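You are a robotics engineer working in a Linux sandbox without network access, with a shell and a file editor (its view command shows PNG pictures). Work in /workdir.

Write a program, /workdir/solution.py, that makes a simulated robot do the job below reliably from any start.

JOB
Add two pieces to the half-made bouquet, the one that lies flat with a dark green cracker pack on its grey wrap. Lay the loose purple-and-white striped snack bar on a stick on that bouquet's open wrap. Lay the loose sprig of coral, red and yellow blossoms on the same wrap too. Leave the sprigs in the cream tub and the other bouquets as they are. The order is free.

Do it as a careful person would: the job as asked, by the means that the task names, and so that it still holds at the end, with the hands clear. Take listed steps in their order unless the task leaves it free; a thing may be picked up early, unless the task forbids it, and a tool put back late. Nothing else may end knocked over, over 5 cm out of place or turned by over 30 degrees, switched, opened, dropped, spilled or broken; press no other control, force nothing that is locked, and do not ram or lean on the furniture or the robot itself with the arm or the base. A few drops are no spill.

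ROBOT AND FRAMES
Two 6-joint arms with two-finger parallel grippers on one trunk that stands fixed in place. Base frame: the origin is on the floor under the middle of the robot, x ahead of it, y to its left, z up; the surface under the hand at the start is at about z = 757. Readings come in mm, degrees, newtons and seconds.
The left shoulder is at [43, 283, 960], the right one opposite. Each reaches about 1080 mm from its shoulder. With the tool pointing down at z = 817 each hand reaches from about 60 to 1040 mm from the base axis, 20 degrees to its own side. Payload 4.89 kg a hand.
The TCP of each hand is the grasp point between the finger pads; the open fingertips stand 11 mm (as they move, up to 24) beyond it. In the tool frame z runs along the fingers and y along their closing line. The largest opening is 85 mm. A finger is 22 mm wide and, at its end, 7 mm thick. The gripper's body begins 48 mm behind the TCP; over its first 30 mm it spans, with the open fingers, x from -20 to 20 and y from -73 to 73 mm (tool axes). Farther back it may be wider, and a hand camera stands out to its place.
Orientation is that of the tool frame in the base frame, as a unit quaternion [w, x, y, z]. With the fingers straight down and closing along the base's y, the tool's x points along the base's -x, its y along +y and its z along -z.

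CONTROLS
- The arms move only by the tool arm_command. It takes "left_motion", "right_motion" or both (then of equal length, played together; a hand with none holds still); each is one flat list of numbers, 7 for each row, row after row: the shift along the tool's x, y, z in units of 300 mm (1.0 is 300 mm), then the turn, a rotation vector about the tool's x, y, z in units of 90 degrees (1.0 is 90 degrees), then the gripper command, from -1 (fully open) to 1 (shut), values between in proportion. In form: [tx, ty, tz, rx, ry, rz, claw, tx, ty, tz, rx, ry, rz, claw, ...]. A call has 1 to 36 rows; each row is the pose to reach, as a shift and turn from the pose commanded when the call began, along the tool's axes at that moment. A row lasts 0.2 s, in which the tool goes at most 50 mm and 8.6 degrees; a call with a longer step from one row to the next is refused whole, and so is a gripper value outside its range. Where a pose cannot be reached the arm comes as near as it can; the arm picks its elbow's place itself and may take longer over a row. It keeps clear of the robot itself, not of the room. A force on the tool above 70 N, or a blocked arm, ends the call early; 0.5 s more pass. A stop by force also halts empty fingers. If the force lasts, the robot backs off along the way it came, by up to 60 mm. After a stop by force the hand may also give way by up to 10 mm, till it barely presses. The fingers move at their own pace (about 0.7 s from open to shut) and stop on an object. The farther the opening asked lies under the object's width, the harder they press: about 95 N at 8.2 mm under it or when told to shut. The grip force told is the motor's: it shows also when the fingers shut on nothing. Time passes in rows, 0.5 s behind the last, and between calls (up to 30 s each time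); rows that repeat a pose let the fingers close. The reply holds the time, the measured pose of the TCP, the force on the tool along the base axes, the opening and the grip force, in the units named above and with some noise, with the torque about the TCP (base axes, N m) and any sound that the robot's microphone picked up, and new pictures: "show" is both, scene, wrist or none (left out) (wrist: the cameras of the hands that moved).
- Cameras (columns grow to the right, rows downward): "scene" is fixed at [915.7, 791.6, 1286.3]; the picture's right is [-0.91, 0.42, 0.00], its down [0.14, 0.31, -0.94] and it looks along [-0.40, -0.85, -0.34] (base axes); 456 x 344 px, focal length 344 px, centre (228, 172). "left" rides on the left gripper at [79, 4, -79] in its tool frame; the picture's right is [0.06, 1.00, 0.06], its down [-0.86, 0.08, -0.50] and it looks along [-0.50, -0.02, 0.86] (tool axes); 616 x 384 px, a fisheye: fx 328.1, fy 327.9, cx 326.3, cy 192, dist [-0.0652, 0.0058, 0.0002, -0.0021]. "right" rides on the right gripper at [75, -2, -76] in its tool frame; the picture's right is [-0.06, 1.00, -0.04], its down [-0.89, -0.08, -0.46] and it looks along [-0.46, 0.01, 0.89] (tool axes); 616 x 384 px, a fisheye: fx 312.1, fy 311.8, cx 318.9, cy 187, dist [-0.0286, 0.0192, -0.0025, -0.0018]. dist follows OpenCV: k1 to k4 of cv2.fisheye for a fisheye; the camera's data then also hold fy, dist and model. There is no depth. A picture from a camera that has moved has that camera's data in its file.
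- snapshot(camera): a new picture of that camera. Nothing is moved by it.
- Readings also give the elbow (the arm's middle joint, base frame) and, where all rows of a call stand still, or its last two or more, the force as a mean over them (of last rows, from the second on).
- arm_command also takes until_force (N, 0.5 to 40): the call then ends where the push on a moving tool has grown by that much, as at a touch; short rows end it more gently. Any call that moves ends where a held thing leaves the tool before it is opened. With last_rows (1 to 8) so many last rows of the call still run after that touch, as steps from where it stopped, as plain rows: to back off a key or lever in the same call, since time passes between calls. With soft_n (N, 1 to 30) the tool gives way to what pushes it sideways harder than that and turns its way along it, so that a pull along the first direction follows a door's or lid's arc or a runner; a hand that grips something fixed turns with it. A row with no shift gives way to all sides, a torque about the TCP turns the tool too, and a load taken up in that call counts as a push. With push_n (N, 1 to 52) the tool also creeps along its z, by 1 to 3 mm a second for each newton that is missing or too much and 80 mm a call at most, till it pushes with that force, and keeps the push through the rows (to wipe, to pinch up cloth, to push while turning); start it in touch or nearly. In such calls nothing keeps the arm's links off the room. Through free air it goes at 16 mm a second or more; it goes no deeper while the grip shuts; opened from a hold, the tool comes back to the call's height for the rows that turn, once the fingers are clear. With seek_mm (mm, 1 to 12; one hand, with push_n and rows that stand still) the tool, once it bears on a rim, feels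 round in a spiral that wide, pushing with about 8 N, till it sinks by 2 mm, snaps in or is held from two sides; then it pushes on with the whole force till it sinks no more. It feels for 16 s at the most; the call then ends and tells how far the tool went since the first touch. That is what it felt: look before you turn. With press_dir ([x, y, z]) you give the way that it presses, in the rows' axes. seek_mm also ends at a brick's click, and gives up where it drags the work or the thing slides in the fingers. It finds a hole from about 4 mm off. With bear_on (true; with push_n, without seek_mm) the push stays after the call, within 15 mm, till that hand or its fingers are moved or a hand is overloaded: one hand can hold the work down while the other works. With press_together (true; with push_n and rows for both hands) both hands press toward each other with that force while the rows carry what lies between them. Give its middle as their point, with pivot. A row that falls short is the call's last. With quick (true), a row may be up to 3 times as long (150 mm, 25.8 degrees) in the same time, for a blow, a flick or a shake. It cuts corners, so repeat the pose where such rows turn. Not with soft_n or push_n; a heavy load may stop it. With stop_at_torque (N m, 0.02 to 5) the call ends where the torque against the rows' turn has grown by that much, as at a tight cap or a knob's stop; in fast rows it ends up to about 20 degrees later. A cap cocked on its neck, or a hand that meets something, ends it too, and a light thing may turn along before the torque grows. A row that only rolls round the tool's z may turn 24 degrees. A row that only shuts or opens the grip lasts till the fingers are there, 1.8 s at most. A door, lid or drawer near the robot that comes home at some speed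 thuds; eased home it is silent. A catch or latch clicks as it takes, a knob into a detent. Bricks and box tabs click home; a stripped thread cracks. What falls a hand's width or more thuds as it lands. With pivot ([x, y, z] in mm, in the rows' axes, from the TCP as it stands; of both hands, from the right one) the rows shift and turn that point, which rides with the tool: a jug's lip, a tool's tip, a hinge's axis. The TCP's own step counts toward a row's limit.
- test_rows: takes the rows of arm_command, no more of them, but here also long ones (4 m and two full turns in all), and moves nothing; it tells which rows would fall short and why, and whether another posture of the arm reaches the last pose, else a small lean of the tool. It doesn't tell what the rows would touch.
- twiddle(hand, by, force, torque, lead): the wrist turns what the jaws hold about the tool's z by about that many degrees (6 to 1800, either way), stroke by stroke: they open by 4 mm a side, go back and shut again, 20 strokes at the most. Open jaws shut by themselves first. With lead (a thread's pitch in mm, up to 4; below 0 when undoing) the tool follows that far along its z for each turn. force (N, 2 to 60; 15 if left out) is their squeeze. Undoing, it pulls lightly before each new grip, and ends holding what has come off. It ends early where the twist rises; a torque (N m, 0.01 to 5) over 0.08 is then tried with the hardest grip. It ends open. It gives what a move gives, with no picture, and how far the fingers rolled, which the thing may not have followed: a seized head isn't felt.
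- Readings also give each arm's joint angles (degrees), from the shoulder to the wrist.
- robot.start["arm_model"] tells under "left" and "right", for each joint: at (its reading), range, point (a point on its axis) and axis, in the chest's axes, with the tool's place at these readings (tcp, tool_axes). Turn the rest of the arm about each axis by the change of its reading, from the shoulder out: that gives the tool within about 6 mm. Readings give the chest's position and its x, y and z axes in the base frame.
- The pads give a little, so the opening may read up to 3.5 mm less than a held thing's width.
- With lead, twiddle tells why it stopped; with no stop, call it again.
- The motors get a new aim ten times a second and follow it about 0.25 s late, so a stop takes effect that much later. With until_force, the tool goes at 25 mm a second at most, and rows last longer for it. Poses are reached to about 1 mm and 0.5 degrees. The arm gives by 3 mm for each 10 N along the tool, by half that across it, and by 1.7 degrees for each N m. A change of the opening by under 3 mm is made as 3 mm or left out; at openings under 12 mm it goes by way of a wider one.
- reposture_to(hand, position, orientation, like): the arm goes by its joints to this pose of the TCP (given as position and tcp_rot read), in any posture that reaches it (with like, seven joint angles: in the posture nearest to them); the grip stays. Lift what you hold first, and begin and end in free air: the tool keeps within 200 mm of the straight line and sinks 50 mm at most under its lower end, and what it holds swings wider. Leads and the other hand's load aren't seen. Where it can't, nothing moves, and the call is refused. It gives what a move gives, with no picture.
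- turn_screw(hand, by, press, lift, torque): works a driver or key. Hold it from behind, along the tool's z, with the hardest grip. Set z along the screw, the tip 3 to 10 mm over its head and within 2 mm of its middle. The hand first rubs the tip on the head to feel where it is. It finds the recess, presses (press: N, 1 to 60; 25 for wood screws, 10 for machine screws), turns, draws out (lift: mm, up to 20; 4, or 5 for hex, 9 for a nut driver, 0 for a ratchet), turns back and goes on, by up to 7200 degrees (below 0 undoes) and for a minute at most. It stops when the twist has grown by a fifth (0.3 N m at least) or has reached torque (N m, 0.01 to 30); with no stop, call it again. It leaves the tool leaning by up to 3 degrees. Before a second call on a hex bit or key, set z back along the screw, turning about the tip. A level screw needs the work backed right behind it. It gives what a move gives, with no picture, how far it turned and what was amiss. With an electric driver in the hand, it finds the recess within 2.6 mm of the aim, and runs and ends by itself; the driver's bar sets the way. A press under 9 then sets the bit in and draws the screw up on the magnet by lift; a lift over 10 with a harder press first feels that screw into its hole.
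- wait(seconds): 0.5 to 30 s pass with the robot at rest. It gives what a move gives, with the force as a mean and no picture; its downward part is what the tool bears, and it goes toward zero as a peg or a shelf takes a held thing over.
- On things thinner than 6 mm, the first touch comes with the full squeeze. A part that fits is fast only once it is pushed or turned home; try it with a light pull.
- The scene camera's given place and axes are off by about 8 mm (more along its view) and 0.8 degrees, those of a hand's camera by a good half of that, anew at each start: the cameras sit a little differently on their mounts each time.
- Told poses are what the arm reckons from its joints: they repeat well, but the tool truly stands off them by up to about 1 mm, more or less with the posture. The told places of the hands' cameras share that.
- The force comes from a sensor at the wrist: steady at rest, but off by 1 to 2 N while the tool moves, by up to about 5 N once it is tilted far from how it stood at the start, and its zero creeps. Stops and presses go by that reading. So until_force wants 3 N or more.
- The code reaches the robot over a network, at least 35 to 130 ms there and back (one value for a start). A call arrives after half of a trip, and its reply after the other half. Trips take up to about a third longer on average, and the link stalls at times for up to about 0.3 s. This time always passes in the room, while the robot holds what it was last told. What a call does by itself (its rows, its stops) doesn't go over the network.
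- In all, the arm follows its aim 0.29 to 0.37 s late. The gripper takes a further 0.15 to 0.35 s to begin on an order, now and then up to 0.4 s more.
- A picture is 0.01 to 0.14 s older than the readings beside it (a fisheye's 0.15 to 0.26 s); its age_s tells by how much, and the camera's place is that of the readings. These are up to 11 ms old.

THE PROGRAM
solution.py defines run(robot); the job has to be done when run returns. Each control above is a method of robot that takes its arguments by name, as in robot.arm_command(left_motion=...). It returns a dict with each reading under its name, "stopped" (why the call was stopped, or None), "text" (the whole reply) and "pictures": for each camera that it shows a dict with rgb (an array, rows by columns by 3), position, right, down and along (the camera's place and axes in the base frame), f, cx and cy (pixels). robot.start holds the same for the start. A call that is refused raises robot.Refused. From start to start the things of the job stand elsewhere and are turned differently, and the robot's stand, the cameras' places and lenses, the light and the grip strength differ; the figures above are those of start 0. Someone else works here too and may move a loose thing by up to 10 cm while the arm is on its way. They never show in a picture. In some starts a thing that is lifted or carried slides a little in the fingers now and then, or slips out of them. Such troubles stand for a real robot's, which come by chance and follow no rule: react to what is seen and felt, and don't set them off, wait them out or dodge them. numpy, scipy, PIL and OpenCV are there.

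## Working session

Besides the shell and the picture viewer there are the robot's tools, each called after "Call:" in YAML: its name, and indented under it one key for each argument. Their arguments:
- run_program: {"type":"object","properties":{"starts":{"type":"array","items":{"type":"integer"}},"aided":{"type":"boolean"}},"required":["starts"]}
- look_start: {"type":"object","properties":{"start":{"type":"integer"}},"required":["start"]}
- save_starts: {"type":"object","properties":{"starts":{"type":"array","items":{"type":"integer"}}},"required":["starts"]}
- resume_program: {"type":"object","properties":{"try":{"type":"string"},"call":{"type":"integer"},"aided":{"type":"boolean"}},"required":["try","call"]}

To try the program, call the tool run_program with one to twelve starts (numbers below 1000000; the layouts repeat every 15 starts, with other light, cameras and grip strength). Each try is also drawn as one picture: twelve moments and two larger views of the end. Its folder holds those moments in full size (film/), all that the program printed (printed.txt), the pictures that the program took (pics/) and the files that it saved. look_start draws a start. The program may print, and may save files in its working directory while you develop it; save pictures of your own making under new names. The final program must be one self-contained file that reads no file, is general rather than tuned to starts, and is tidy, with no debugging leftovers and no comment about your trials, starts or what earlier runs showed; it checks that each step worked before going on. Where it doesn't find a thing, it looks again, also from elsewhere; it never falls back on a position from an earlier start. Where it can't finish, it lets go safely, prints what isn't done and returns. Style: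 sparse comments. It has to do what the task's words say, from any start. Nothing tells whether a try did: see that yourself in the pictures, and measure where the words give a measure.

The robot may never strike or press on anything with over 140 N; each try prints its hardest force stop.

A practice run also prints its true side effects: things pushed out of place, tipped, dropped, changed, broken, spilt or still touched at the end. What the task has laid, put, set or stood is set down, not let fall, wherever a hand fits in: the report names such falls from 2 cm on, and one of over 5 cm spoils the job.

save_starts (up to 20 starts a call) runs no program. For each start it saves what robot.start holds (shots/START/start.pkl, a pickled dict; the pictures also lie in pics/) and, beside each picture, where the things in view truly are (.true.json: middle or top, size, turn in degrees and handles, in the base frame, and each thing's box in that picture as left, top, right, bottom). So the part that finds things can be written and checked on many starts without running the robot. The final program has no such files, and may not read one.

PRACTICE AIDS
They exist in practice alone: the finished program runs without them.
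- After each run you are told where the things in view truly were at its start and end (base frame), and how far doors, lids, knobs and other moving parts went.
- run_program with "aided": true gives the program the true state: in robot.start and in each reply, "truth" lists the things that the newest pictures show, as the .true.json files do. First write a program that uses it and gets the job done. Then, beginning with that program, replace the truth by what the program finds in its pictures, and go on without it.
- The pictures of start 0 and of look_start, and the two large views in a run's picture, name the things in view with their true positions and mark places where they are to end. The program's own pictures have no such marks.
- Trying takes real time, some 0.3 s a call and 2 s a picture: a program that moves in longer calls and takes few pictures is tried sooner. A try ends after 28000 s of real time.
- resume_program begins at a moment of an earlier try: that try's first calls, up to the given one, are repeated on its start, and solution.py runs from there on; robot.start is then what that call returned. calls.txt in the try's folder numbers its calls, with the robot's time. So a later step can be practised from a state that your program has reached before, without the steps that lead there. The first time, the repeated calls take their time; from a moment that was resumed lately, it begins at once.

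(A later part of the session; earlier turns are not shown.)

View /workdir/m_right.png

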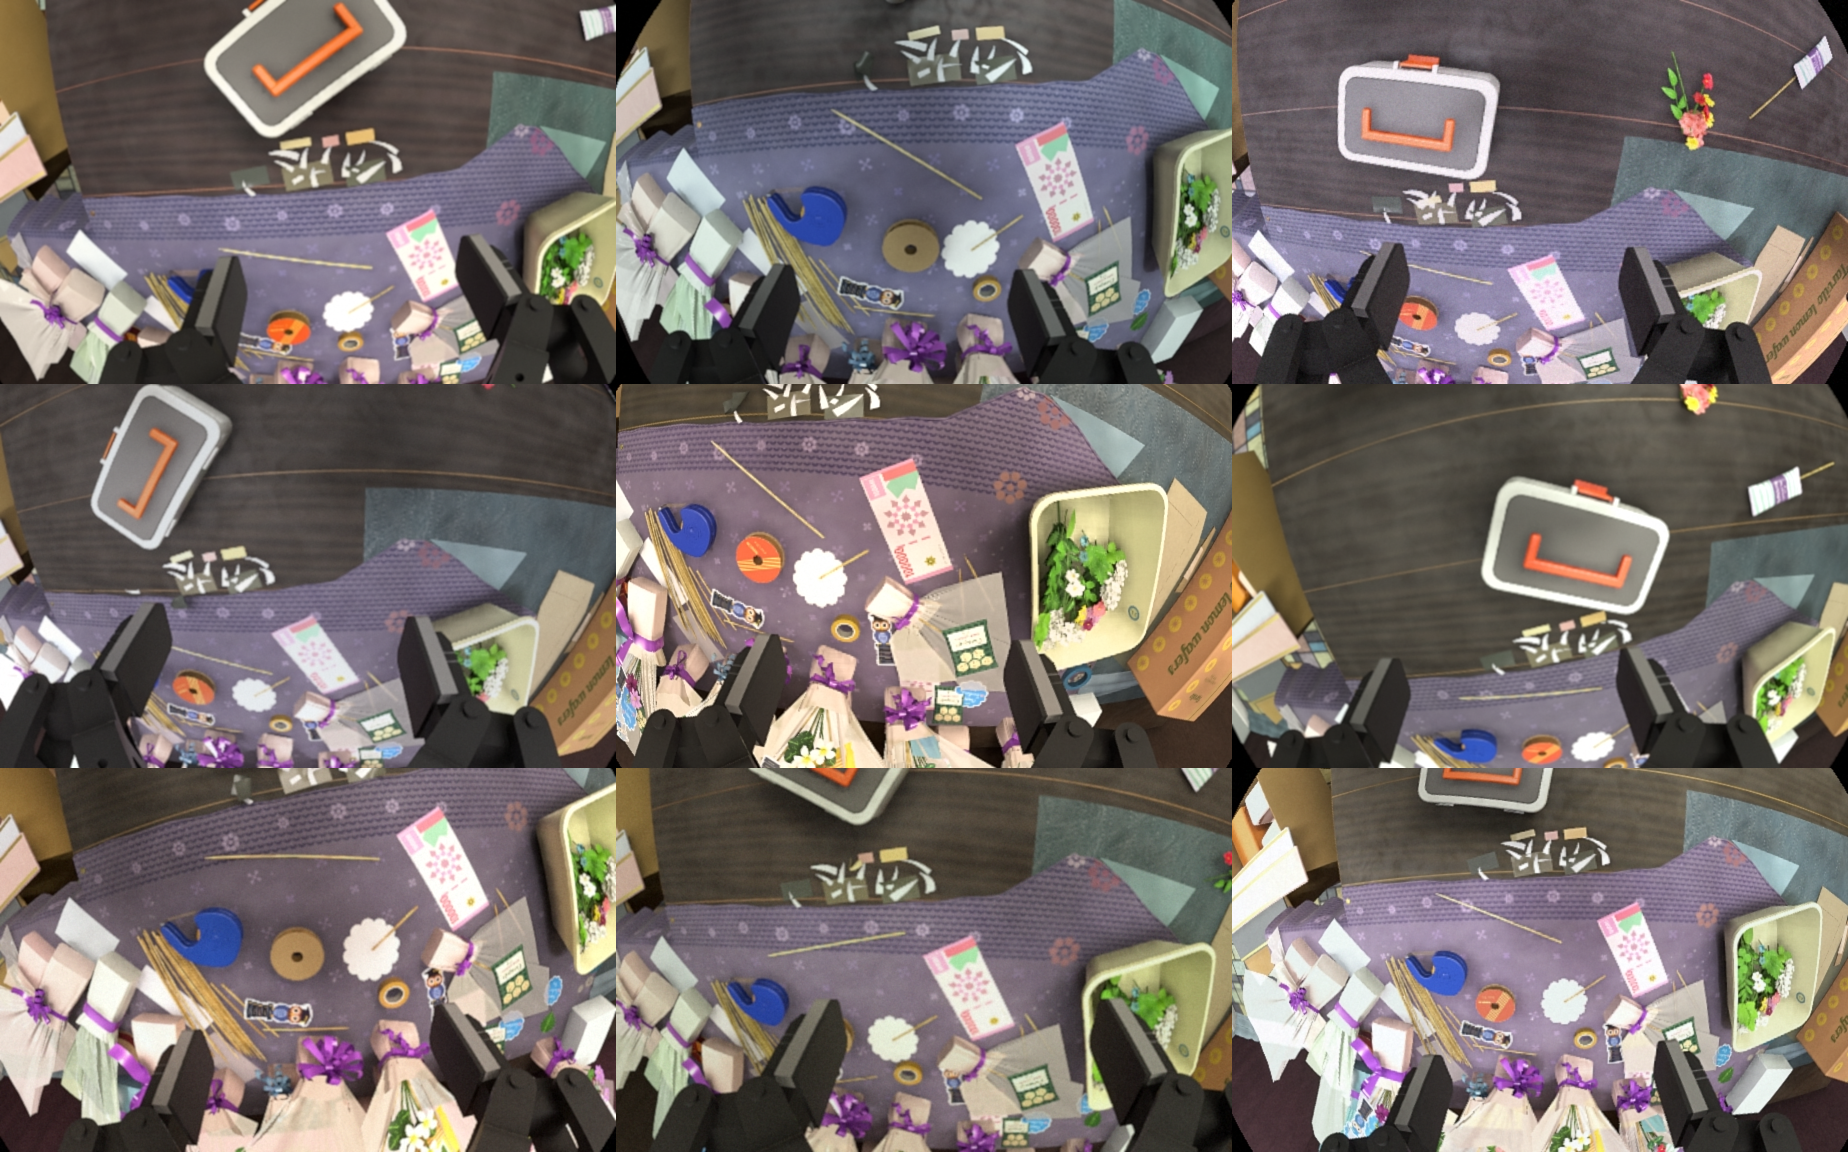

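```bash
cd /workdir; python3 -c "
import cv2,numpy as np
a=cv2.imread('runs/002_start8/pics/000_right.png');b=cv2.imread('shots/8/pics/000_right.png')
a=cv2.resize(a[130:384,200:500],None,fx=3,fy=3,interpolation=cv2.INTER_CUBIC);b=cv2.resize(b[130:384,200:500],None,fx=3,fy=3,interpolation=cv2.INTER_CUBIC)
cv2.imwrite('t.png',np.hstack([a,b]))
"; cat shots/8/pics/000_right.true.json | head -c 1500
```

```text
{"time_s": 0.0, "things": [{"name": "coconut bar on a stick", "centre": [369.0, 329.0, 671.0], "size": [35.0, 195.0, 14.0], "yaw": -59.0, "tilt": 0, "foot_top_z": [664.0, 678.0], "box": [629, 1, 641, 27]}, {"name": "half-made bouquet", "centre": [901.0, -117.0, 684.0], "size": [218.0, 41.0, 301.0], "yaw": -34.0, "tilt": 92, "foot_top_z": [662.0, 706.0], "box": [249, 191, 396, 308]}, {"name": "coral blossom sprig", "centre": [325.0, 153.0, 677.0], "size": [100.0, 67.0, 26.0], "yaw": 60.0, "tilt": 13, "foot_top_z": [652.0, 701.0], "box": [538, -113, 590, -71]}, {"name": "sealed wafer carton", "centre": [840.0, 355.0, 729.0], "size": [182.0, 374.0, 131.0], "yaw": -114.0, "tilt": 0, "foot_top_z": [664.0, 795.0], "box": [497, 88, 666, 362]}, {"name": "pink play banknote", "centre": [739.0, -192.0, 665.0], "corners": [[816.0, -193.0, 664.0], [793.0, -137.0, 664.0], [662.0, -190.0, 664.0], [685.0, -246.0, 664.0]], "top_z": 665.0, "own_corners": [[662.0, -190.0, 664.0], [685.0, -246.0, 664.0], [816.0, -193.0, 664.0], [793.0, -137.0, 664.0]], "lies_open": 1.0, "box": [242, 74, 338, 201]}, {"name": "lobed leaf sprig", "centre": [773.0, -31.0, 721.0], "size": [167.0, 44.0, 46.0], "yaw": -19.0, "tilt": 30, "foot_top_z": [675.0, 766.0], "box": [417, 122, 459, 269]}, {"name": "torn carton flap", "centre": [759.0, 272.0, 665.0], "size": [45.0, 128.0, 3.0], "yaw": -96.0, "tilt": 0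, "foot_top_z": [664.0, 667.0], "box": [556, 137, 601, 209]}, {"name": "card trimming", "centre": [597.0, -235.0,
```

View /workdir/t.png

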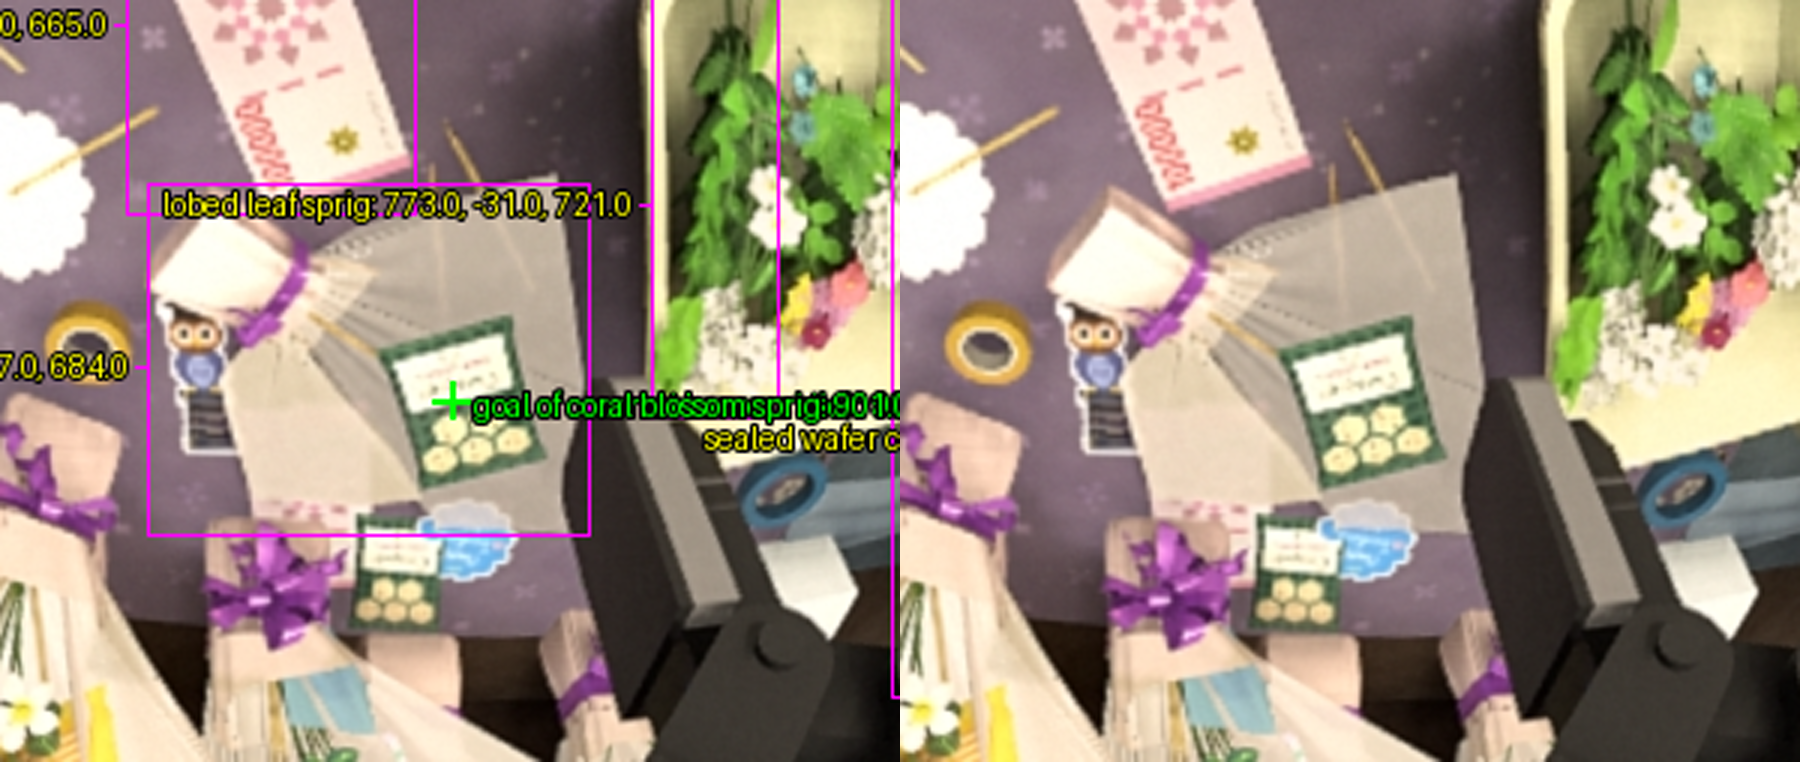

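```bash
mkdir -p /workdir/dev; cd /workdir; cat > dev/base0.py <<'E'
import numpy as np, cv2, pickle
from scipy.spatial.transform import Rotation as Rot

DOWN = np.diag([-1.0, 1.0, -1.0])

def rz(a): return Rot.from_euler('z', a, degrees=True).as_matrix()
def tool_rot(heading, lean=0.0):
    return rz(heading) @ Rot.from_euler('y', -lean, degrees=True).as_matrix() @ DOWN

class Bot:
    def __init__(s, robot):
        s.r = robot; s.now = robot.start; s.claw = {'left': -1.0, 'right': -1.0}; s.n = 0
        s.truth = {}
        s.note(robot.start)
    def note(s, rep):
        if 'left_position' in rep: s.now = rep
        t = rep.get('truth')
        if t:
            for x in (t['things'] if isinstance(t, dict) and 'things' in t else t):
                s.truth[x['name']] = x
        return rep
    def pose(s, h):
        w, x, y, z = s.now[h + '_tcp_rot']
        return np.array(s.now[h + '_position'], float), Rot.from_quat([x, y, z, w]).as_matrix()
    def rows(s, h, p, R, step=45, turn=8):
        p0, R0 = s.pose(h)
        d = R0.T @ (np.asarray(p, float) - p0); v = Rot.from_matrix(R0.T @ R).as_rotvec(degrees=True)
        n = max(1, int(np.ceil(max(np.linalg.norm(d) / step, np.linalg.norm(v) / turn))))
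        return [list(d * k / n / 300) + list(v * k / n / 90) + [s.claw[h]] for k in range(1, n + 1)]
    def move(s, h, p, R=None, step=45, turn=8, **kw):
        if R is None: R = s.pose(h)[1]
        while True:
            rows = s.rows(h, p, R, step, turn)
            rep = s.note(s.r.arm_command(**{h + '_motion': [float(x) for r in rows[:36] for x in r]}, **kw))
            if len(rows) <= 36 or rep['stopped']: return rep
    def grip(s, h, gap, n=1, **kw):
        s.claw[h] = float(np.clip(1 - 2 * gap / 85, -1, 1))
        return s.note(s.r.arm_command(**{h + '_motion': [0, 0, 0, 0, 0, 0, s.claw[h]] * n}, **kw))
    def snap(s, cam, tag=''):
        rep = s.r.snapshot(camera=cam)
        s.note(rep)
        s.n += 1
        pickle.dump({'pic': rep['pictures'][cam], 'truth': dict(s.truth), 'now': {k: v for k, v in s.now.items() if k != 'pictures'}}, open(f'v{s.n:02d}_{cam}_{tag}.pkl', 'wb'))
        return rep
E
cat > dev/ex1.py <<'E'
def run(robot):
    b = Bot(robot)
    print(type(robot.start['truth']), str(robot.start['truth'])[:300])
    bar = b.truth['coconut bar on a stick']; sp = b.truth['coral blossom sprig']; bq = b.truth['half-made bouquet']
    z0 = bar['foot_top_z'][0]
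    rep = b.move('left', [430, 280, 1100], tool_rot(0, -25)); print(rep['text'])
    rep = b.move('right', [430, -200, 1100], tool_rot(0, -25))
    r = b.snap('left', 'survey'); print(r.keys(), r['text'])
    b.snap('right', 'survey')
    b.move('left', [400, 550, 1100], tool_rot(0, 0))
    for name, t in (('bar', bar), ('sprig', sp)):
        c = np.array(t['centre'])
        b.move('right', [c[0], c[1], z0 + 200], tool_rot(0, 0))
        b.move('right', [c[0] + 30, c[1], z0 + 130], tool_rot(0, -25)); b.snap('right', name)
        b.move('right', [c[0], c[1], z0 + 70], tool_rot(0, 0)); b.snap('right', name)
        b.move('right', [c[0], c[1], z0 + 70], tool_rot(90, 0)); b.snap('right', name)
        b.move('right', [c[0], c[1], z0 + 250], tool_rot(0, 0))
    c = np.array(bq['centre']); base = np.array([60, -420.])
    u = c[:2] - base; D = np.linalg.norm(u); u /= D; hd = np.degrees(np.arctan2(u[1], u[0]))
    for r_, h, lean in ((750, 300, 0), (850, 200, 0), (880, 130, 0), (min(D - 30, 1000), 120, 30)):
        p = [*(base + u * r_), z0 + h]
        t = robot.test_rows(right_motion=[float(x) for r in b.rows('right', p, tool_rot(hd, lean)) for x in r]); print(t)
        rep = b.move('right', p, tool_rot(hd, lean)); print(rep['text']); b.snap('right', 'bq')
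    b.snap('scene', 'bq')
    b.move('right', [600, -300, 1100], tool_rot(0, 0))
E
cat dev/base0.py dev/ex1.py > solution.py
```

```text
(no output)
```

Call:
run_program:
  starts: [0]
  aided: true

```text
start 0: the program ran to its end; ended at 40 s after 35 calls; force stops 0; side effects: none; picture: runs/003_start0/film.png
truly, at the start (base frame, mm): coconut bar on a stick middle [325.0, 112.0, 765.0], turned 105.0 degrees; half-made bouquet middle [976.0, -145.0, 780.0], turned -32.0 degrees; coral blossom sprig middle [330.0, -275.0, 771.0], turned -107.0 degrees; orange carrying handle middle [544.0, -387.0, 830.0], turned to -0.0 degrees (shut 0.0, open 95.0); craft case lid middle [533.0, -386.0, 818.0], turned to -0.0 degrees (shut 0.0, open 112.0); orange clasp middle [476.0, -382.0, 802.0], turned to -0.0 degrees (shut 0.0, open 80.0); piece of cardboard middle [825.0, 198.0, 759.0], turned -94.0 degrees; craft case middle [531.0, -386.0, 784.0], turned -94.0 degrees; card trimming middle [615.0, -410.0, 760.0], turned 75.0 degrees; cream film offcut middle [590.0, -397.0, 758.0], its own corners [[596.0, -381.0, 757.0], [594.0, -414.0, 760.0], [585.0, -413.0, 759.0], [587.0, -380.0, 758.0]], 100% lying open; dark grey film offcut middle [639.0, -454.0, 758.0], its own corners [[626.0, -433.0, 757.0], [629.0, -476.0, 757.0], [652.0, -475.0, 759.0], [649.0, -432.0, 758.0]], 100% lying open; card trimming middle [628.0, -412.0, 760.0], turned 53.0 degrees; card trimming middle [650.0, -459.0, 760.0], turned 19.0 degrees; card trimming middle [621.0, -387.0, 760.0], turned -19.0 degrees; white blossom sprig middle [816.0, 35.0, 797.0], turned 49.0 degrees; torn carton flap middle [827.0, 284.0, 759.0], turned -87.0 degrees
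truly, at the end (base frame, mm): coconut bar on a stick middle [325.0, 112.0, 765.0], turned 105.0 degrees; half-made bouquet middle [976.0, -145.0, 780.0], turned -32.0 degrees; coral blossom sprig middle [330.0, -275.0, 771.0], turned -107.0 degrees; orange carrying handle middle [544.0, -387.0, 830.0], turned to -0.0 degrees (shut 0.0, open 95.0); craft case lid middle [533.0, -386.0, 818.0], turned to -0.0 degrees (shut 0.0, open 112.0); orange clasp middle [476.0, -382.0, 802.0], turned to -0.0 degrees (shut 0.0, open 80.0); card trimming middle [619.0, -298.0, 759.0], turned 62.0 degrees; beige film offcut middle [605.0, -323.0, 757.0], its own corners [[597.0, -308.0, 757.0], [599.0, -339.0, 757.0], [613.0, -338.0, 757.0], [611.0, -307.0, 757.0]], 100% lying open; craft case middle [531.0, -386.0, 784.0], turned -94.0 degrees; card trimming middle [639.0, -287.0, 760.0], turned 27.0 degrees; card trimming middle [647.0, -312.0, 760.0], turned -55.0 degrees; green film offcut middle [648.0, -320.0, 758.0], its own corners [[631.0, -299.0, 758.0], [637.0, -343.0, 757.0], [665.0, -341.0, 759.0], [659.0, -295.0, 757.0]], 100% lying open; card trimming middle [636.0, -341.0, 760.0], turned -9.0 degrees; pink film offcut middle [607.0, -356.0, 757.0], its own corners [[600.0, -348.0, 757.0], [602.0, -365.0, 757.0], [613.0, -365.0, 757.0], [612.0, -347.0, 757.0]], 100% lying open; card trimming middle [620.0, -361.0, 760.0], turned -27.0 degrees; card trimming middle [645.0, -379.0, 761.0], turned -5.0 degrees
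truly, parts that move: orange carrying handle turns from 0 (shut) to 95 (open) degrees: -0 at the start, -0 to -0 on the way, -0 at the end; craft case lid turns from 0 (shut) to 112 (open) degrees: -0 at the start, -0 to -0 on the way, -0 at the end; orange clasp turns from 0 (shut) to 80 (open) degrees: -0 at the start, -0 to -0 on the way, -0 at the end
 [766.0, 860.0]}, {'name': 'pink play banknote', 'centre': [796.0, -234.0, 758.0], 'corners': [[883.0, -233.0, 757.0], [855.0, -171.0, 757.0], [710.0, -235.0, 757.0], [738.0, -297.0, 757.0]], 'top_z': 759.0, 'own_corners': [[710.0, -235.0, 757.0], [738.0, -297.0, 757.0], [883.0, -233.0, 757.0], [855.0, -171.0, 757.0]], 'lies_open': 1.0}, {'name': 'spare owl topper', 'centre': [984.0, -262.0, 758.0], 'size': [111.0, 35.0, 2.0], 'yaw': 8.0, 'tilt': 0, 'foot_top_z': [757.0, 759.0]}, {'name': 'long foliage bunch', 'centre': [828.0, -27.0, 779.0], 'size': [61.0, 187.0, 48.0], 'yaw': -75.0, 'tilt': 5, 'foot_top_z': [746.0, 811.0]}, {'name': 'lilac blossom sprig', 'centre': [862.0, 21.0, 811.0], 'size': [66.0, 102.0, 33.0], 'yaw': -65.0, 'tilt': 5, 'foot_top_z': [789.0, 832.0]}, {'name': 'cream flower tub', 'centre': [821.0, 2.0, 804.0], 'size': [182.0, 247.0, 94.0], 'yaw': -75.0, 'tilt': 0, 'foot_top_z': [757.0, 852.0]}, {'name': 'clear tape roll', 'centre': [946.0, -333.0, 763.0], 'size': [45.0, 44.0, 12.0], 'yaw': -95.0, 'tilt': 0, 'foot_top_z': [757.0, 769.0]}, {'name': 'half-hidden play banknote', 'centre': [1078.0, -199.0, 758.0], 'corners': [[1161.0, -222.0, 757.0], [1152.0, -155.0, 757.0], [995.0, -177.0, 757.0], [1005.0, -244.0, 757.0]], 'top_z': 758.0, 'own_corners': [[995.0, -177.0, 757.0], [1005.0, -244.0, 757.0], [1161.0, -222.0, 757.0], [1152.0, -155.0, 757.0]], 'lies_open': 1.0}, {'name': 'greeting topper on a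 stick', 'centre': [868.0, -347.0, 759.0], 'size': [123.0, 81.0, 4.0], 'yaw': -28.0, 'tilt': 0, 'foot_top_z': [757.0, 761.0]}, {'name': 'white blossom sprig', 'centre': [816.0, 35.0, 797.0], 'size': [115.0, 73.0, 34.0], 'yaw': 49.0, 'tilt': 23, 'foot_top_z': [754.0, 839.0]}], 'pictures': {}}
clock: 37.4
left_position: [400.5, 550.4, 1099.3]
left_tcp_rot: [0.0, 0.0, 1.0, -0.001]
left_wrist_force: [-0.8, -0.2, -0.5]
left_moment: [0.03, -0.1, 0.01]
left_finger_gap: 85.1
left_finger_force: 0.1
left_joint angles: [-42.5, -21.0, 0.0, 113.2, 92.1, 90.0, -42.5]
left_elbow: [-48.1, 311.9, 1356.9]
right_position: [947.1, -153.7, 877.1]
right_tcp_rot: [0.253, -0.141, 0.956, 0.038]
right_wrist_force: [1.9, -2.4, -1.5]
right_moment: [0.33, 0.12, 0.19]
right_finger_gap: 85.1
right_finger_force: 0.0
right_joint angles: [7.1, 55.6, 0.0, 58.7, 143.7, 85.2, -8.3]
right_elbow: [407.1, -370.1, 1200.0]
right joints allow a turn about the tool's z of: [180.0, -160.0]
chest position: [0.2, -0.1, 959.8]
chest axes: [[1.0, 0.0, 0.0], [0.0, 1.0, 0.0], [0.0, 0.0, 1.0]]
```

```bash
cd /workdir; ls runs/003_start0 runs/003_start0/*/; cut -c1-300 runs/003_start0/printed.txt | grep -v -E "^(left_|chest|right_(moment|elbow|finger))" | head -60; cat runs/003_start0/calls.txt | cut -c1-150 | head -8
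```

```text
runs/003_start0:
calls.txt
film
film.png
pics
printed.txt
solution.py
v01_left_survey.pkl
v02_right_survey.pkl
v03_right_bar.pkl
v04_right_bar.pkl
v05_right_bar.pkl
v06_right_sprig.pkl
v07_right_sprig.pkl
v08_right_sprig.pkl
v09_right_bq.pkl
v10_right_bq.pkl
v11_right_bq.pkl
v12_right_bq.pkl
v13_scene_bq.pkl

runs/003_start0/film/:
00_0s.png
01_6s.png
02_6s.png
03_12s.png
04_18s.png
05_24s.png
06_24s.png
07_30s.png
08_36s.png
09_38s.png
10_38s.png
11_40s.png

runs/003_start0/pics/:
000_left.json
000_left.png
000_right.json
000_right.png
000_scene.json
000_scene.png
003_left.json
003_left.png
004_right.json
004_right.png
009_right.json
009_right.png
012_right.json
012_right.png
014_right.json
014_right.png
019_right.json
019_right.png
022_right.json
022_right.png
024_right.json
024_right.png
029_right.json
029_right.png
032_right.json
032_right.png
036_right.json
036_right.png
039_right.json
039_right.png
040_scene.json
040_scene.png
<class 'list'> [{'name': 'coconut bar on a stick', 'centre': [325.0, 112.0, 765.0], 'size': [40.0, 219.0, 16.0], 'yaw': 105.0, 'tilt': 0, 'foot_top_z': [757.0, 773.0]}, {'name': 'half-made bouquet', 'centre': [976.0, -145.0, 780.0], 'size': [244.0, 46.0, 338.0], 'yaw': -32.0, 'tilt': 92, 'foot_top_z
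clock: 1.9
right_position: [576.4, -451.6, 1089.5]
right_tcp_rot: [0.0, 0.0, 1.0, 0.0]
right_wrist_force: [-0.1, 0.3, 0.0]
right_joint angles: [-18.5, 1.6, 0.0, 96.2, 97.8, 90.0, -18.5]
left joints allow a turn about the tool's z of: [170.0, -170.0]
dict_keys(['stopped', 'text', 'taken', 'truth', 'pictures']) taken
{'stopped': None, 'text': 'every row is in reach', 'every row is in reach': '', 'truth': [{'name': 'coconut bar on a stick', 'centre': [325.0, 112.0, 765.0], 'size': [40.0, 219.0, 16.0], 'yaw': 105.0, 'tilt': 0, 'foot_top_z': [757.0, 773.0]}, {'name': 'half-made bouquet', 'centre': [976.0, -145.0, 7
clock: 33.0
right_position: [778.9, -204.9, 1056.7]
right_tcp_rot: [0.0, -0.145, 0.989, -0.003]
right_wrist_force: [0.8, 0.1, -0.2]
right_joint angles: [6.4, 35.4, 0.0, 55.7, 91.1, 90.3, -10.2]
right joints allow a turn about the tool's z of: [180.0, -160.0]
{'stopped': None, 'text': 'every row is in reach', 'every row is in reach': '', 'truth': [{'name': 'coconut bar on a stick', 'centre': [325.0, 112.0, 765.0], 'size': [40.0, 219.0, 16.0], 'yaw': 105.0, 'tilt': 0, 'foot_top_z': [757.0, 773.0]}, {'name': 'half-made bouquet', 'centre': [976.0, -145.0, 7
clock: 34.6
right_position: [873.8, -175.2, 957.4]
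right_tcp_rot: [0.001, -0.145, 0.989, 0.0]
right_wrist_force: [0.1, -0.4, 0.2]
right_joint angles: [7.6, 54.7, 0.0, 36.3, 91.1, 89.9, -9.0]
right joints allow a turn about the tool's z of: [180.0, -160.0]
{'stopped': None, 'text': 'every row is in reach', 'every row is in reach': '', 'truth': [{'name': 'coconut bar on a stick', 'centre': [325.0, 112.0, 765.0], 'size': [40.0, 219.0, 16.0], 'yaw': 105.0, 'tilt': 0, 'foot_top_z': [757.0, 773.0]}, {'name': 'half-made bouquet', 'centre': [976.0, -145.0, 7
clock: 35.8
right_position: [902.5, -166.9, 886.5]
right_tcp_rot: [0.0, -0.145, 0.989, 0.001]
right_wrist_force: [0.7, -0.1, 0.2]
right_joint angles: [7.9, 62.9, 0.0, 30.7, 93.6, 89.9, -8.7]
right joints allow a turn about the tool's z of: [180.0, -160.0]
{'stopped': None, 'text': 'every row is in reach', 'every row is in reach': '', 'truth': [{'name': 'coconut bar on a stick', 'centre': [325.0, 112.0, 765.0], 'size': [40.0, 219.0, 16.0], 'yaw': 105.0, 'tilt': 0, 'foot_top_z': [757.0, 773.0]}, {'name': 'half-made bouquet', 'centre': [976.0, -145.0, 7
clock: 37.4
right_position: [947.1, -153.7, 877.1]
right_tcp_rot: [0.253, -0.141, 0.956, 0.038]
right_wrist_force: [1.9, -2.4, -1.5]
right_joint angles: [7.1, 55.6, 0.0, 58.7, 143.7, 85.2, -8.3]
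right joints allow a turn about the tool's z of: [180.0, -160.0]
1 1.9 s arm_command
2 4.0 s arm_command
3 4.1 s snapshot
4 4.1 s snapshot
5 6.3 s arm_command
6 8.6 s arm_command
7 10.1 s arm_command
8 10.2 s snapshot
```

View /workdir/runs/003_start0/film.png

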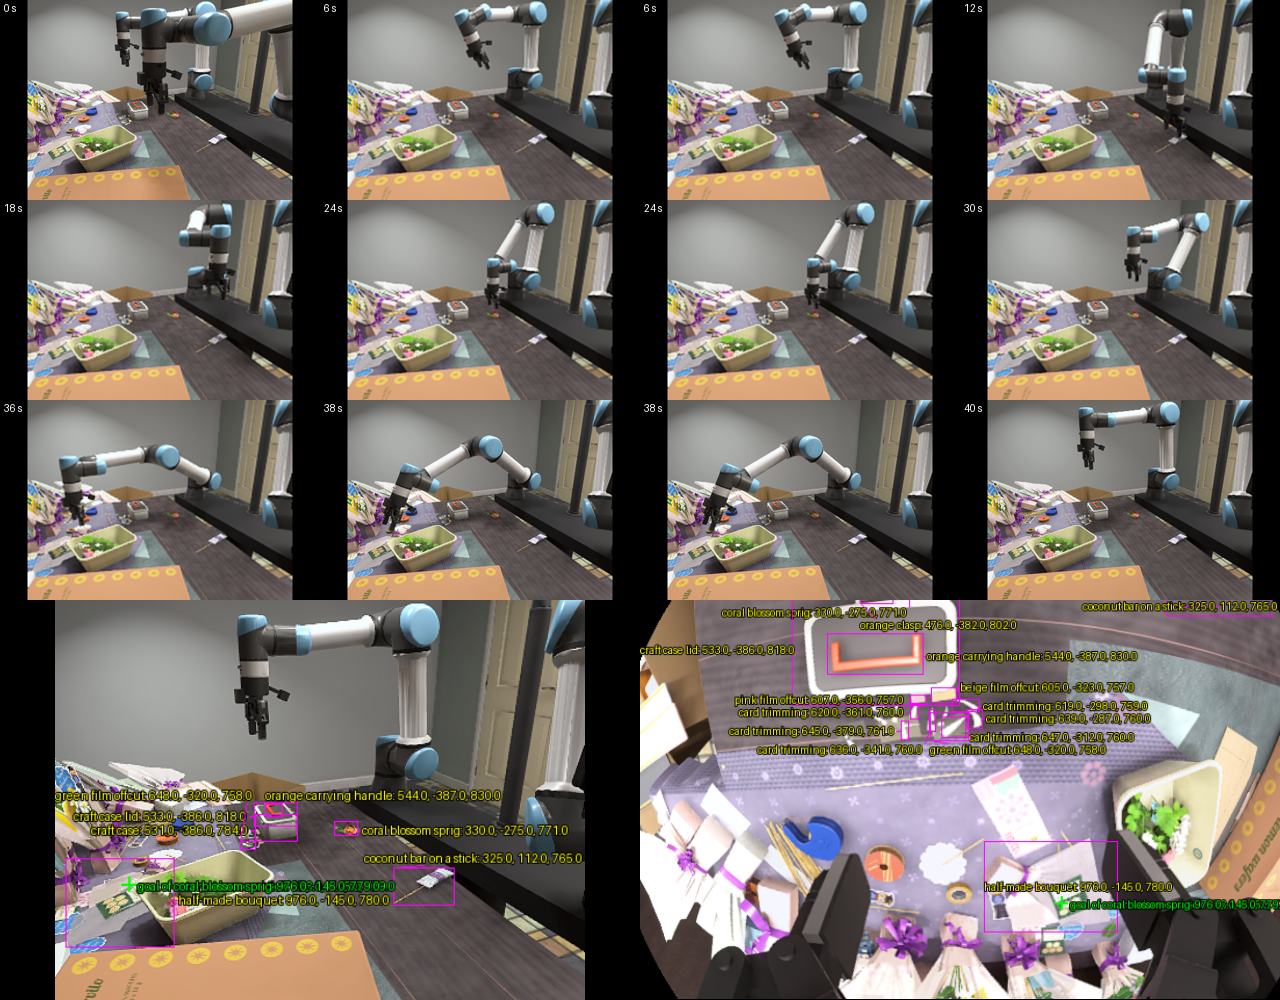

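```bash
cd /workdir; cat > dev/mos.py <<'E'
import sys,cv2,numpy as np,pickle
def mosaic(ims,cols):
    h=max(i.shape[0] for i in ims);w=max(i.shape[1] for i in ims)
    ims=[np.pad(i,((0,h-i.shape[0]),(0,w-i.shape[1]),(0,0))) for i in ims]
    while len(ims)%cols: ims.append(ims[0]*0)
    return np.vstack([np.hstack(ims[i:i+cols]) for i in range(0,len(ims),cols)])
if __name__=='__main__':
    ims=[]
    for f in sys.argv[2:]:
        im=cv2.imread(f) if f.endswith('png') else pickle.load(open(f,'rb'))['pic']['rgb'][...,::-1].copy()
        cv2.putText(im,f[-34:],(4,14),0,0.45,(0,255,255),1); ims.append(im)
    cv2.imwrite('t.png',mosaic(ims,int(sys.argv[1])))
E
python3 dev/mos.py 3 $(ls runs/003_start0/v*.pkl | head -12)
```

```text
(no output)
```

View /workdir/t.png

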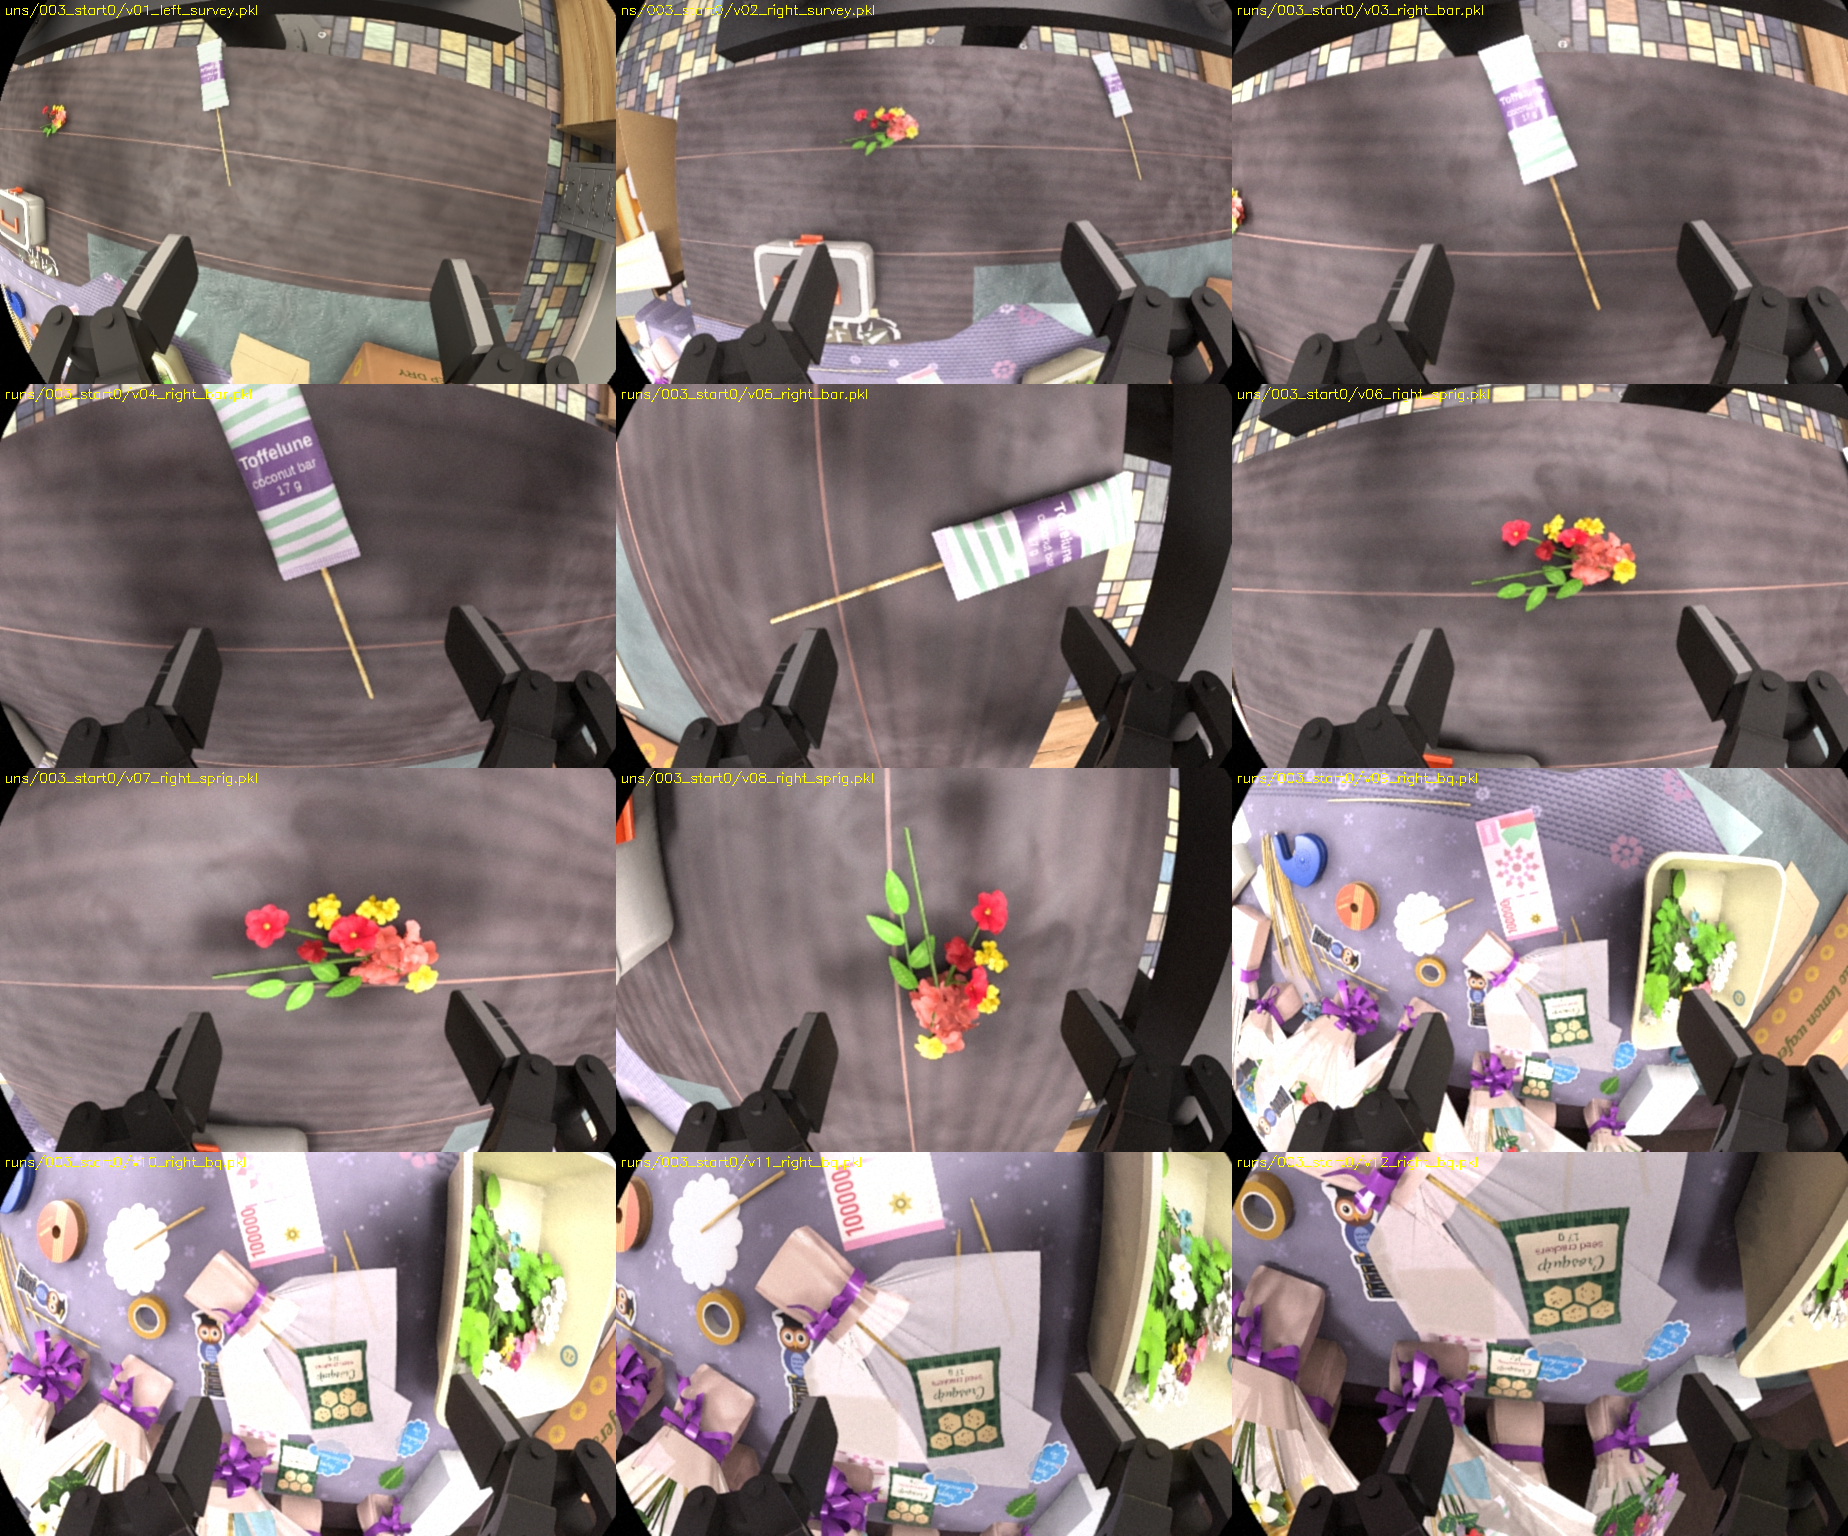

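```bash
cd /workdir; cat > dev/cam.py <<'E'
import numpy as np, cv2, pickle
def axes(p): return np.array([p['right'],p['down'],p['along']],float)
def project(p,X):
    c=(np.asarray(X,float)-p['position'])@axes(p).T
    r=np.maximum(np.hypot(c[...,0],c[...,1]),1e-9)
    if p.get('model')=='fisheye':
        t=np.arctan2(r,c[...,2]);k=p['dist'];t2=t*t
        s=t*(1+t2*(k[0]+t2*(k[1]+t2*(k[2]+t2*k[3]))))/r
        s=np.where(t<1.3,s,1e3)
    else: s=1/np.maximum(c[...,2],1e-3)
    return np.stack([p['cx']+p['f']*s*c[...,0],p['cy']+p.get('fy',p['f'])*s*c[...,1]],-1)
def rays(p,uv):
    uv=np.asarray(uv,float)
    x=(uv[...,0]-p['cx'])/p['f'];y=(uv[...,1]-p['cy'])/p.get('fy',p['f'])
    if p.get('model')=='fisheye':
        d=np.maximum(np.hypot(x,y),1e-9);t=d.copy();k=p['dist']
        for _ in range(12):
            t2=t*t;t=d/(1+t2*(k[0]+t2*(k[1]+t2*(k[2]+t2*k[3]))))
        v=np.stack([np.sin(t)*x/d,np.sin(t)*y/d,np.cos(t)],-1)
    else:
        v=np.stack([x,y,np.ones_like(x)],-1);v/=np.linalg.norm(v,axis=-1,keepdims=True)
    return v@axes(p)
def ortho(p,c,z,half,res,yaw=0):
    # column: along yaw; row: to the right of it
    g=np.arange(-half,half,res)+res/2
    a,b=np.meshgrid(g,-g);cs,sn=np.cos(np.radians(yaw)),np.sin(np.radians(yaw))
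    X=np.stack([c[0]+a*cs-b*sn,c[1]+a*sn+b*cs,np.full_like(a,z)],-1)
    uv=project(p,X).astype(np.float32)
    return cv2.remap(p['rgb'],uv[...,0],uv[...,1],cv2.INTER_LINEAR)
def tri(ps,uvs):
    A=np.zeros((3,3));b=np.zeros(3)
    for p,uv in zip(ps,uvs):
        d=rays(p,uv);M=np.eye(3)-np.outer(d,d);A+=M;b+=M@p['position']
    X=np.linalg.solve(A,b)
    return X,[np.round(project(p,X)-uv,1) for p,uv in zip(ps,uvs)]
def load(f): return pickle.load(open(f,'rb'))
def grid(im,half,res,step=50):
    im=im.copy()
    for v in np.arange(-(half//step)*step,half,step):
        k=int((v+half)/res);col=(255,0,0) if v==0 else (0,255,255)
        im[k,::4]=col;im[::4,k]=col
    return im
E
cat > dev/t1.py <<'E'
from cam import *; from mos import mosaic; import glob
ims=[]
for f in sorted(glob.glob('../runs/003_start0/v*right*.pkl')):
    d=load(f);T=d['truth']
    if 'bq' in f and '09' not in f:
        t=T['half-made bouquet'];half=200;res=.7;yaw=t['yaw']+90;z=768;sz=(t['size'][2],t['size'][0])
    elif 'v03' in f: t=T['coconut bar on a stick'];half=130;res=.5;yaw=t['yaw']+90;z=767;sz=(t['size'][1],t['size'][0])
    elif 'v06' in f or 'v08' in f: t=T['coral blossom sprig'];half=80;res=.3;yaw=t['yaw'];z=775;sz=t['size'][:2]
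    else: continue
    im=grid(ortho(d['pic'],t['centre'],z,half,res,yaw),half,res,50 if half>100 else 20)
    cv2.rectangle(im,(int((half-sz[0]/2)/res),int((half-sz[1]/2)/res)),(int((half+sz[0]/2)/res),int((half+sz[1]/2)/res)),(255,0,255))
    ims.append(im[...,::-1])
cv2.imwrite('../t.png',mosaic(ims,3))
for n,t in T.items(): print(n,t['centre'],t.get('size'),t.get('foot_top_z'))
E
cd dev; python3 t1.py
```

```text
coconut bar on a stick [325.0, 112.0, 765.0] [40.0, 219.0, 16.0] [757.0, 773.0]
half-made bouquet [976.0, -145.0, 780.0] [244.0, 46.0, 338.0] [756.0, 805.0]
coral blossom sprig [330.0, -275.0, 771.0] [112.0, 75.0, 29.0] [744.0, 798.0]
orange carrying handle [544.0, -387.0, 830.0] None None
craft case lid [533.0, -386.0, 818.0] None None
orange clasp [476.0, -382.0, 802.0] None None
piece of cardboard [825.0, 198.0, 759.0] [135.0, 324.0, 3.0] [757.0, 760.0]
craft case [531.0, -386.0, 784.0] [166.0, 106.0, 54.0] [757.0, 811.0]
card trimming [619.0, -298.0, 759.0] [37.0, 7.0, 6.0] [754.0, 764.0]
cream film offcut [590.0, -397.0, 758.0] None None
dark grey film offcut [639.0, -454.0, 758.0] None None
white blossom sprig [816.0, 35.0, 797.0] [115.0, 73.0, 34.0] [754.0, 839.0]
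torn carton flap [827.0, 284.0, 759.0] [51.0, 143.0, 3.0] [757.0, 761.0]
grey film offcut [644.0, -387.0, 758.0] None None
beige film offcut [605.0, -323.0, 757.0] None None
pink film offcut [607.0, -356.0, 757.0] None None
green film offcut [648.0, -320.0, 758.0] None None
bamboo skewer [720.0, -411.0, 759.0] [210.0, 3.0, 3.0] [757.0, 760.0]
lobed leaf sprig [820.0, -50.0, 813.0] [188.0, 49.0, 52.0] [766.0, 860.0]
pink play banknote [796.0, -234.0, 758.0] None None
jasmine sprig [864.0, -30.0, 819.0] [131.0, 68.0, 42.0] [774.0, 864.0]
cream flower tub [821.0, 2.0, 804.0] [182.0, 247.0, 94.0] [757.0, 852.0]
long foliage bunch [828.0, -27.0, 779.0] [61.0, 187.0, 48.0] [746.0, 811.0]
greeting topper on a stick [868.0, -347.0, 759.0] [123.0, 81.0, 4.0] [757.0, 761.0]
lilac blossom sprig [862.0, 21.0, 811.0] [66.0, 102.0, 33.0] [789.0, 832.0]
jasmine wafer bouquet [1084.0, -315.0, 908.0] [265.0, 114.0, 304.0] [748.0, 1069.0]
short skewer [875.0, -131.0, 759.0] [105.0, 3.0, 3.0] [757.0, 760.0]
spare owl topper [984.0, -262.0, 758.0] [111.0, 35.0, 2.0] [757.0, 759.0]
clear tape roll [946.0, -333.0, 763.0] [45.0, 44.0, 12.0] [757.0, 769.0]
half-hidden play banknote [1078.0, -199.0, 758.0] None None
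coconut bar bouquet [1162.0, -149.0, 927.0] [231.0, 193.0, 341.0] [752.0, 1101.0]
blue greeting topper [1106.0, -106.0, 761.0] [80.0, 62.0, 11.0] [752.0, 770.0]
```

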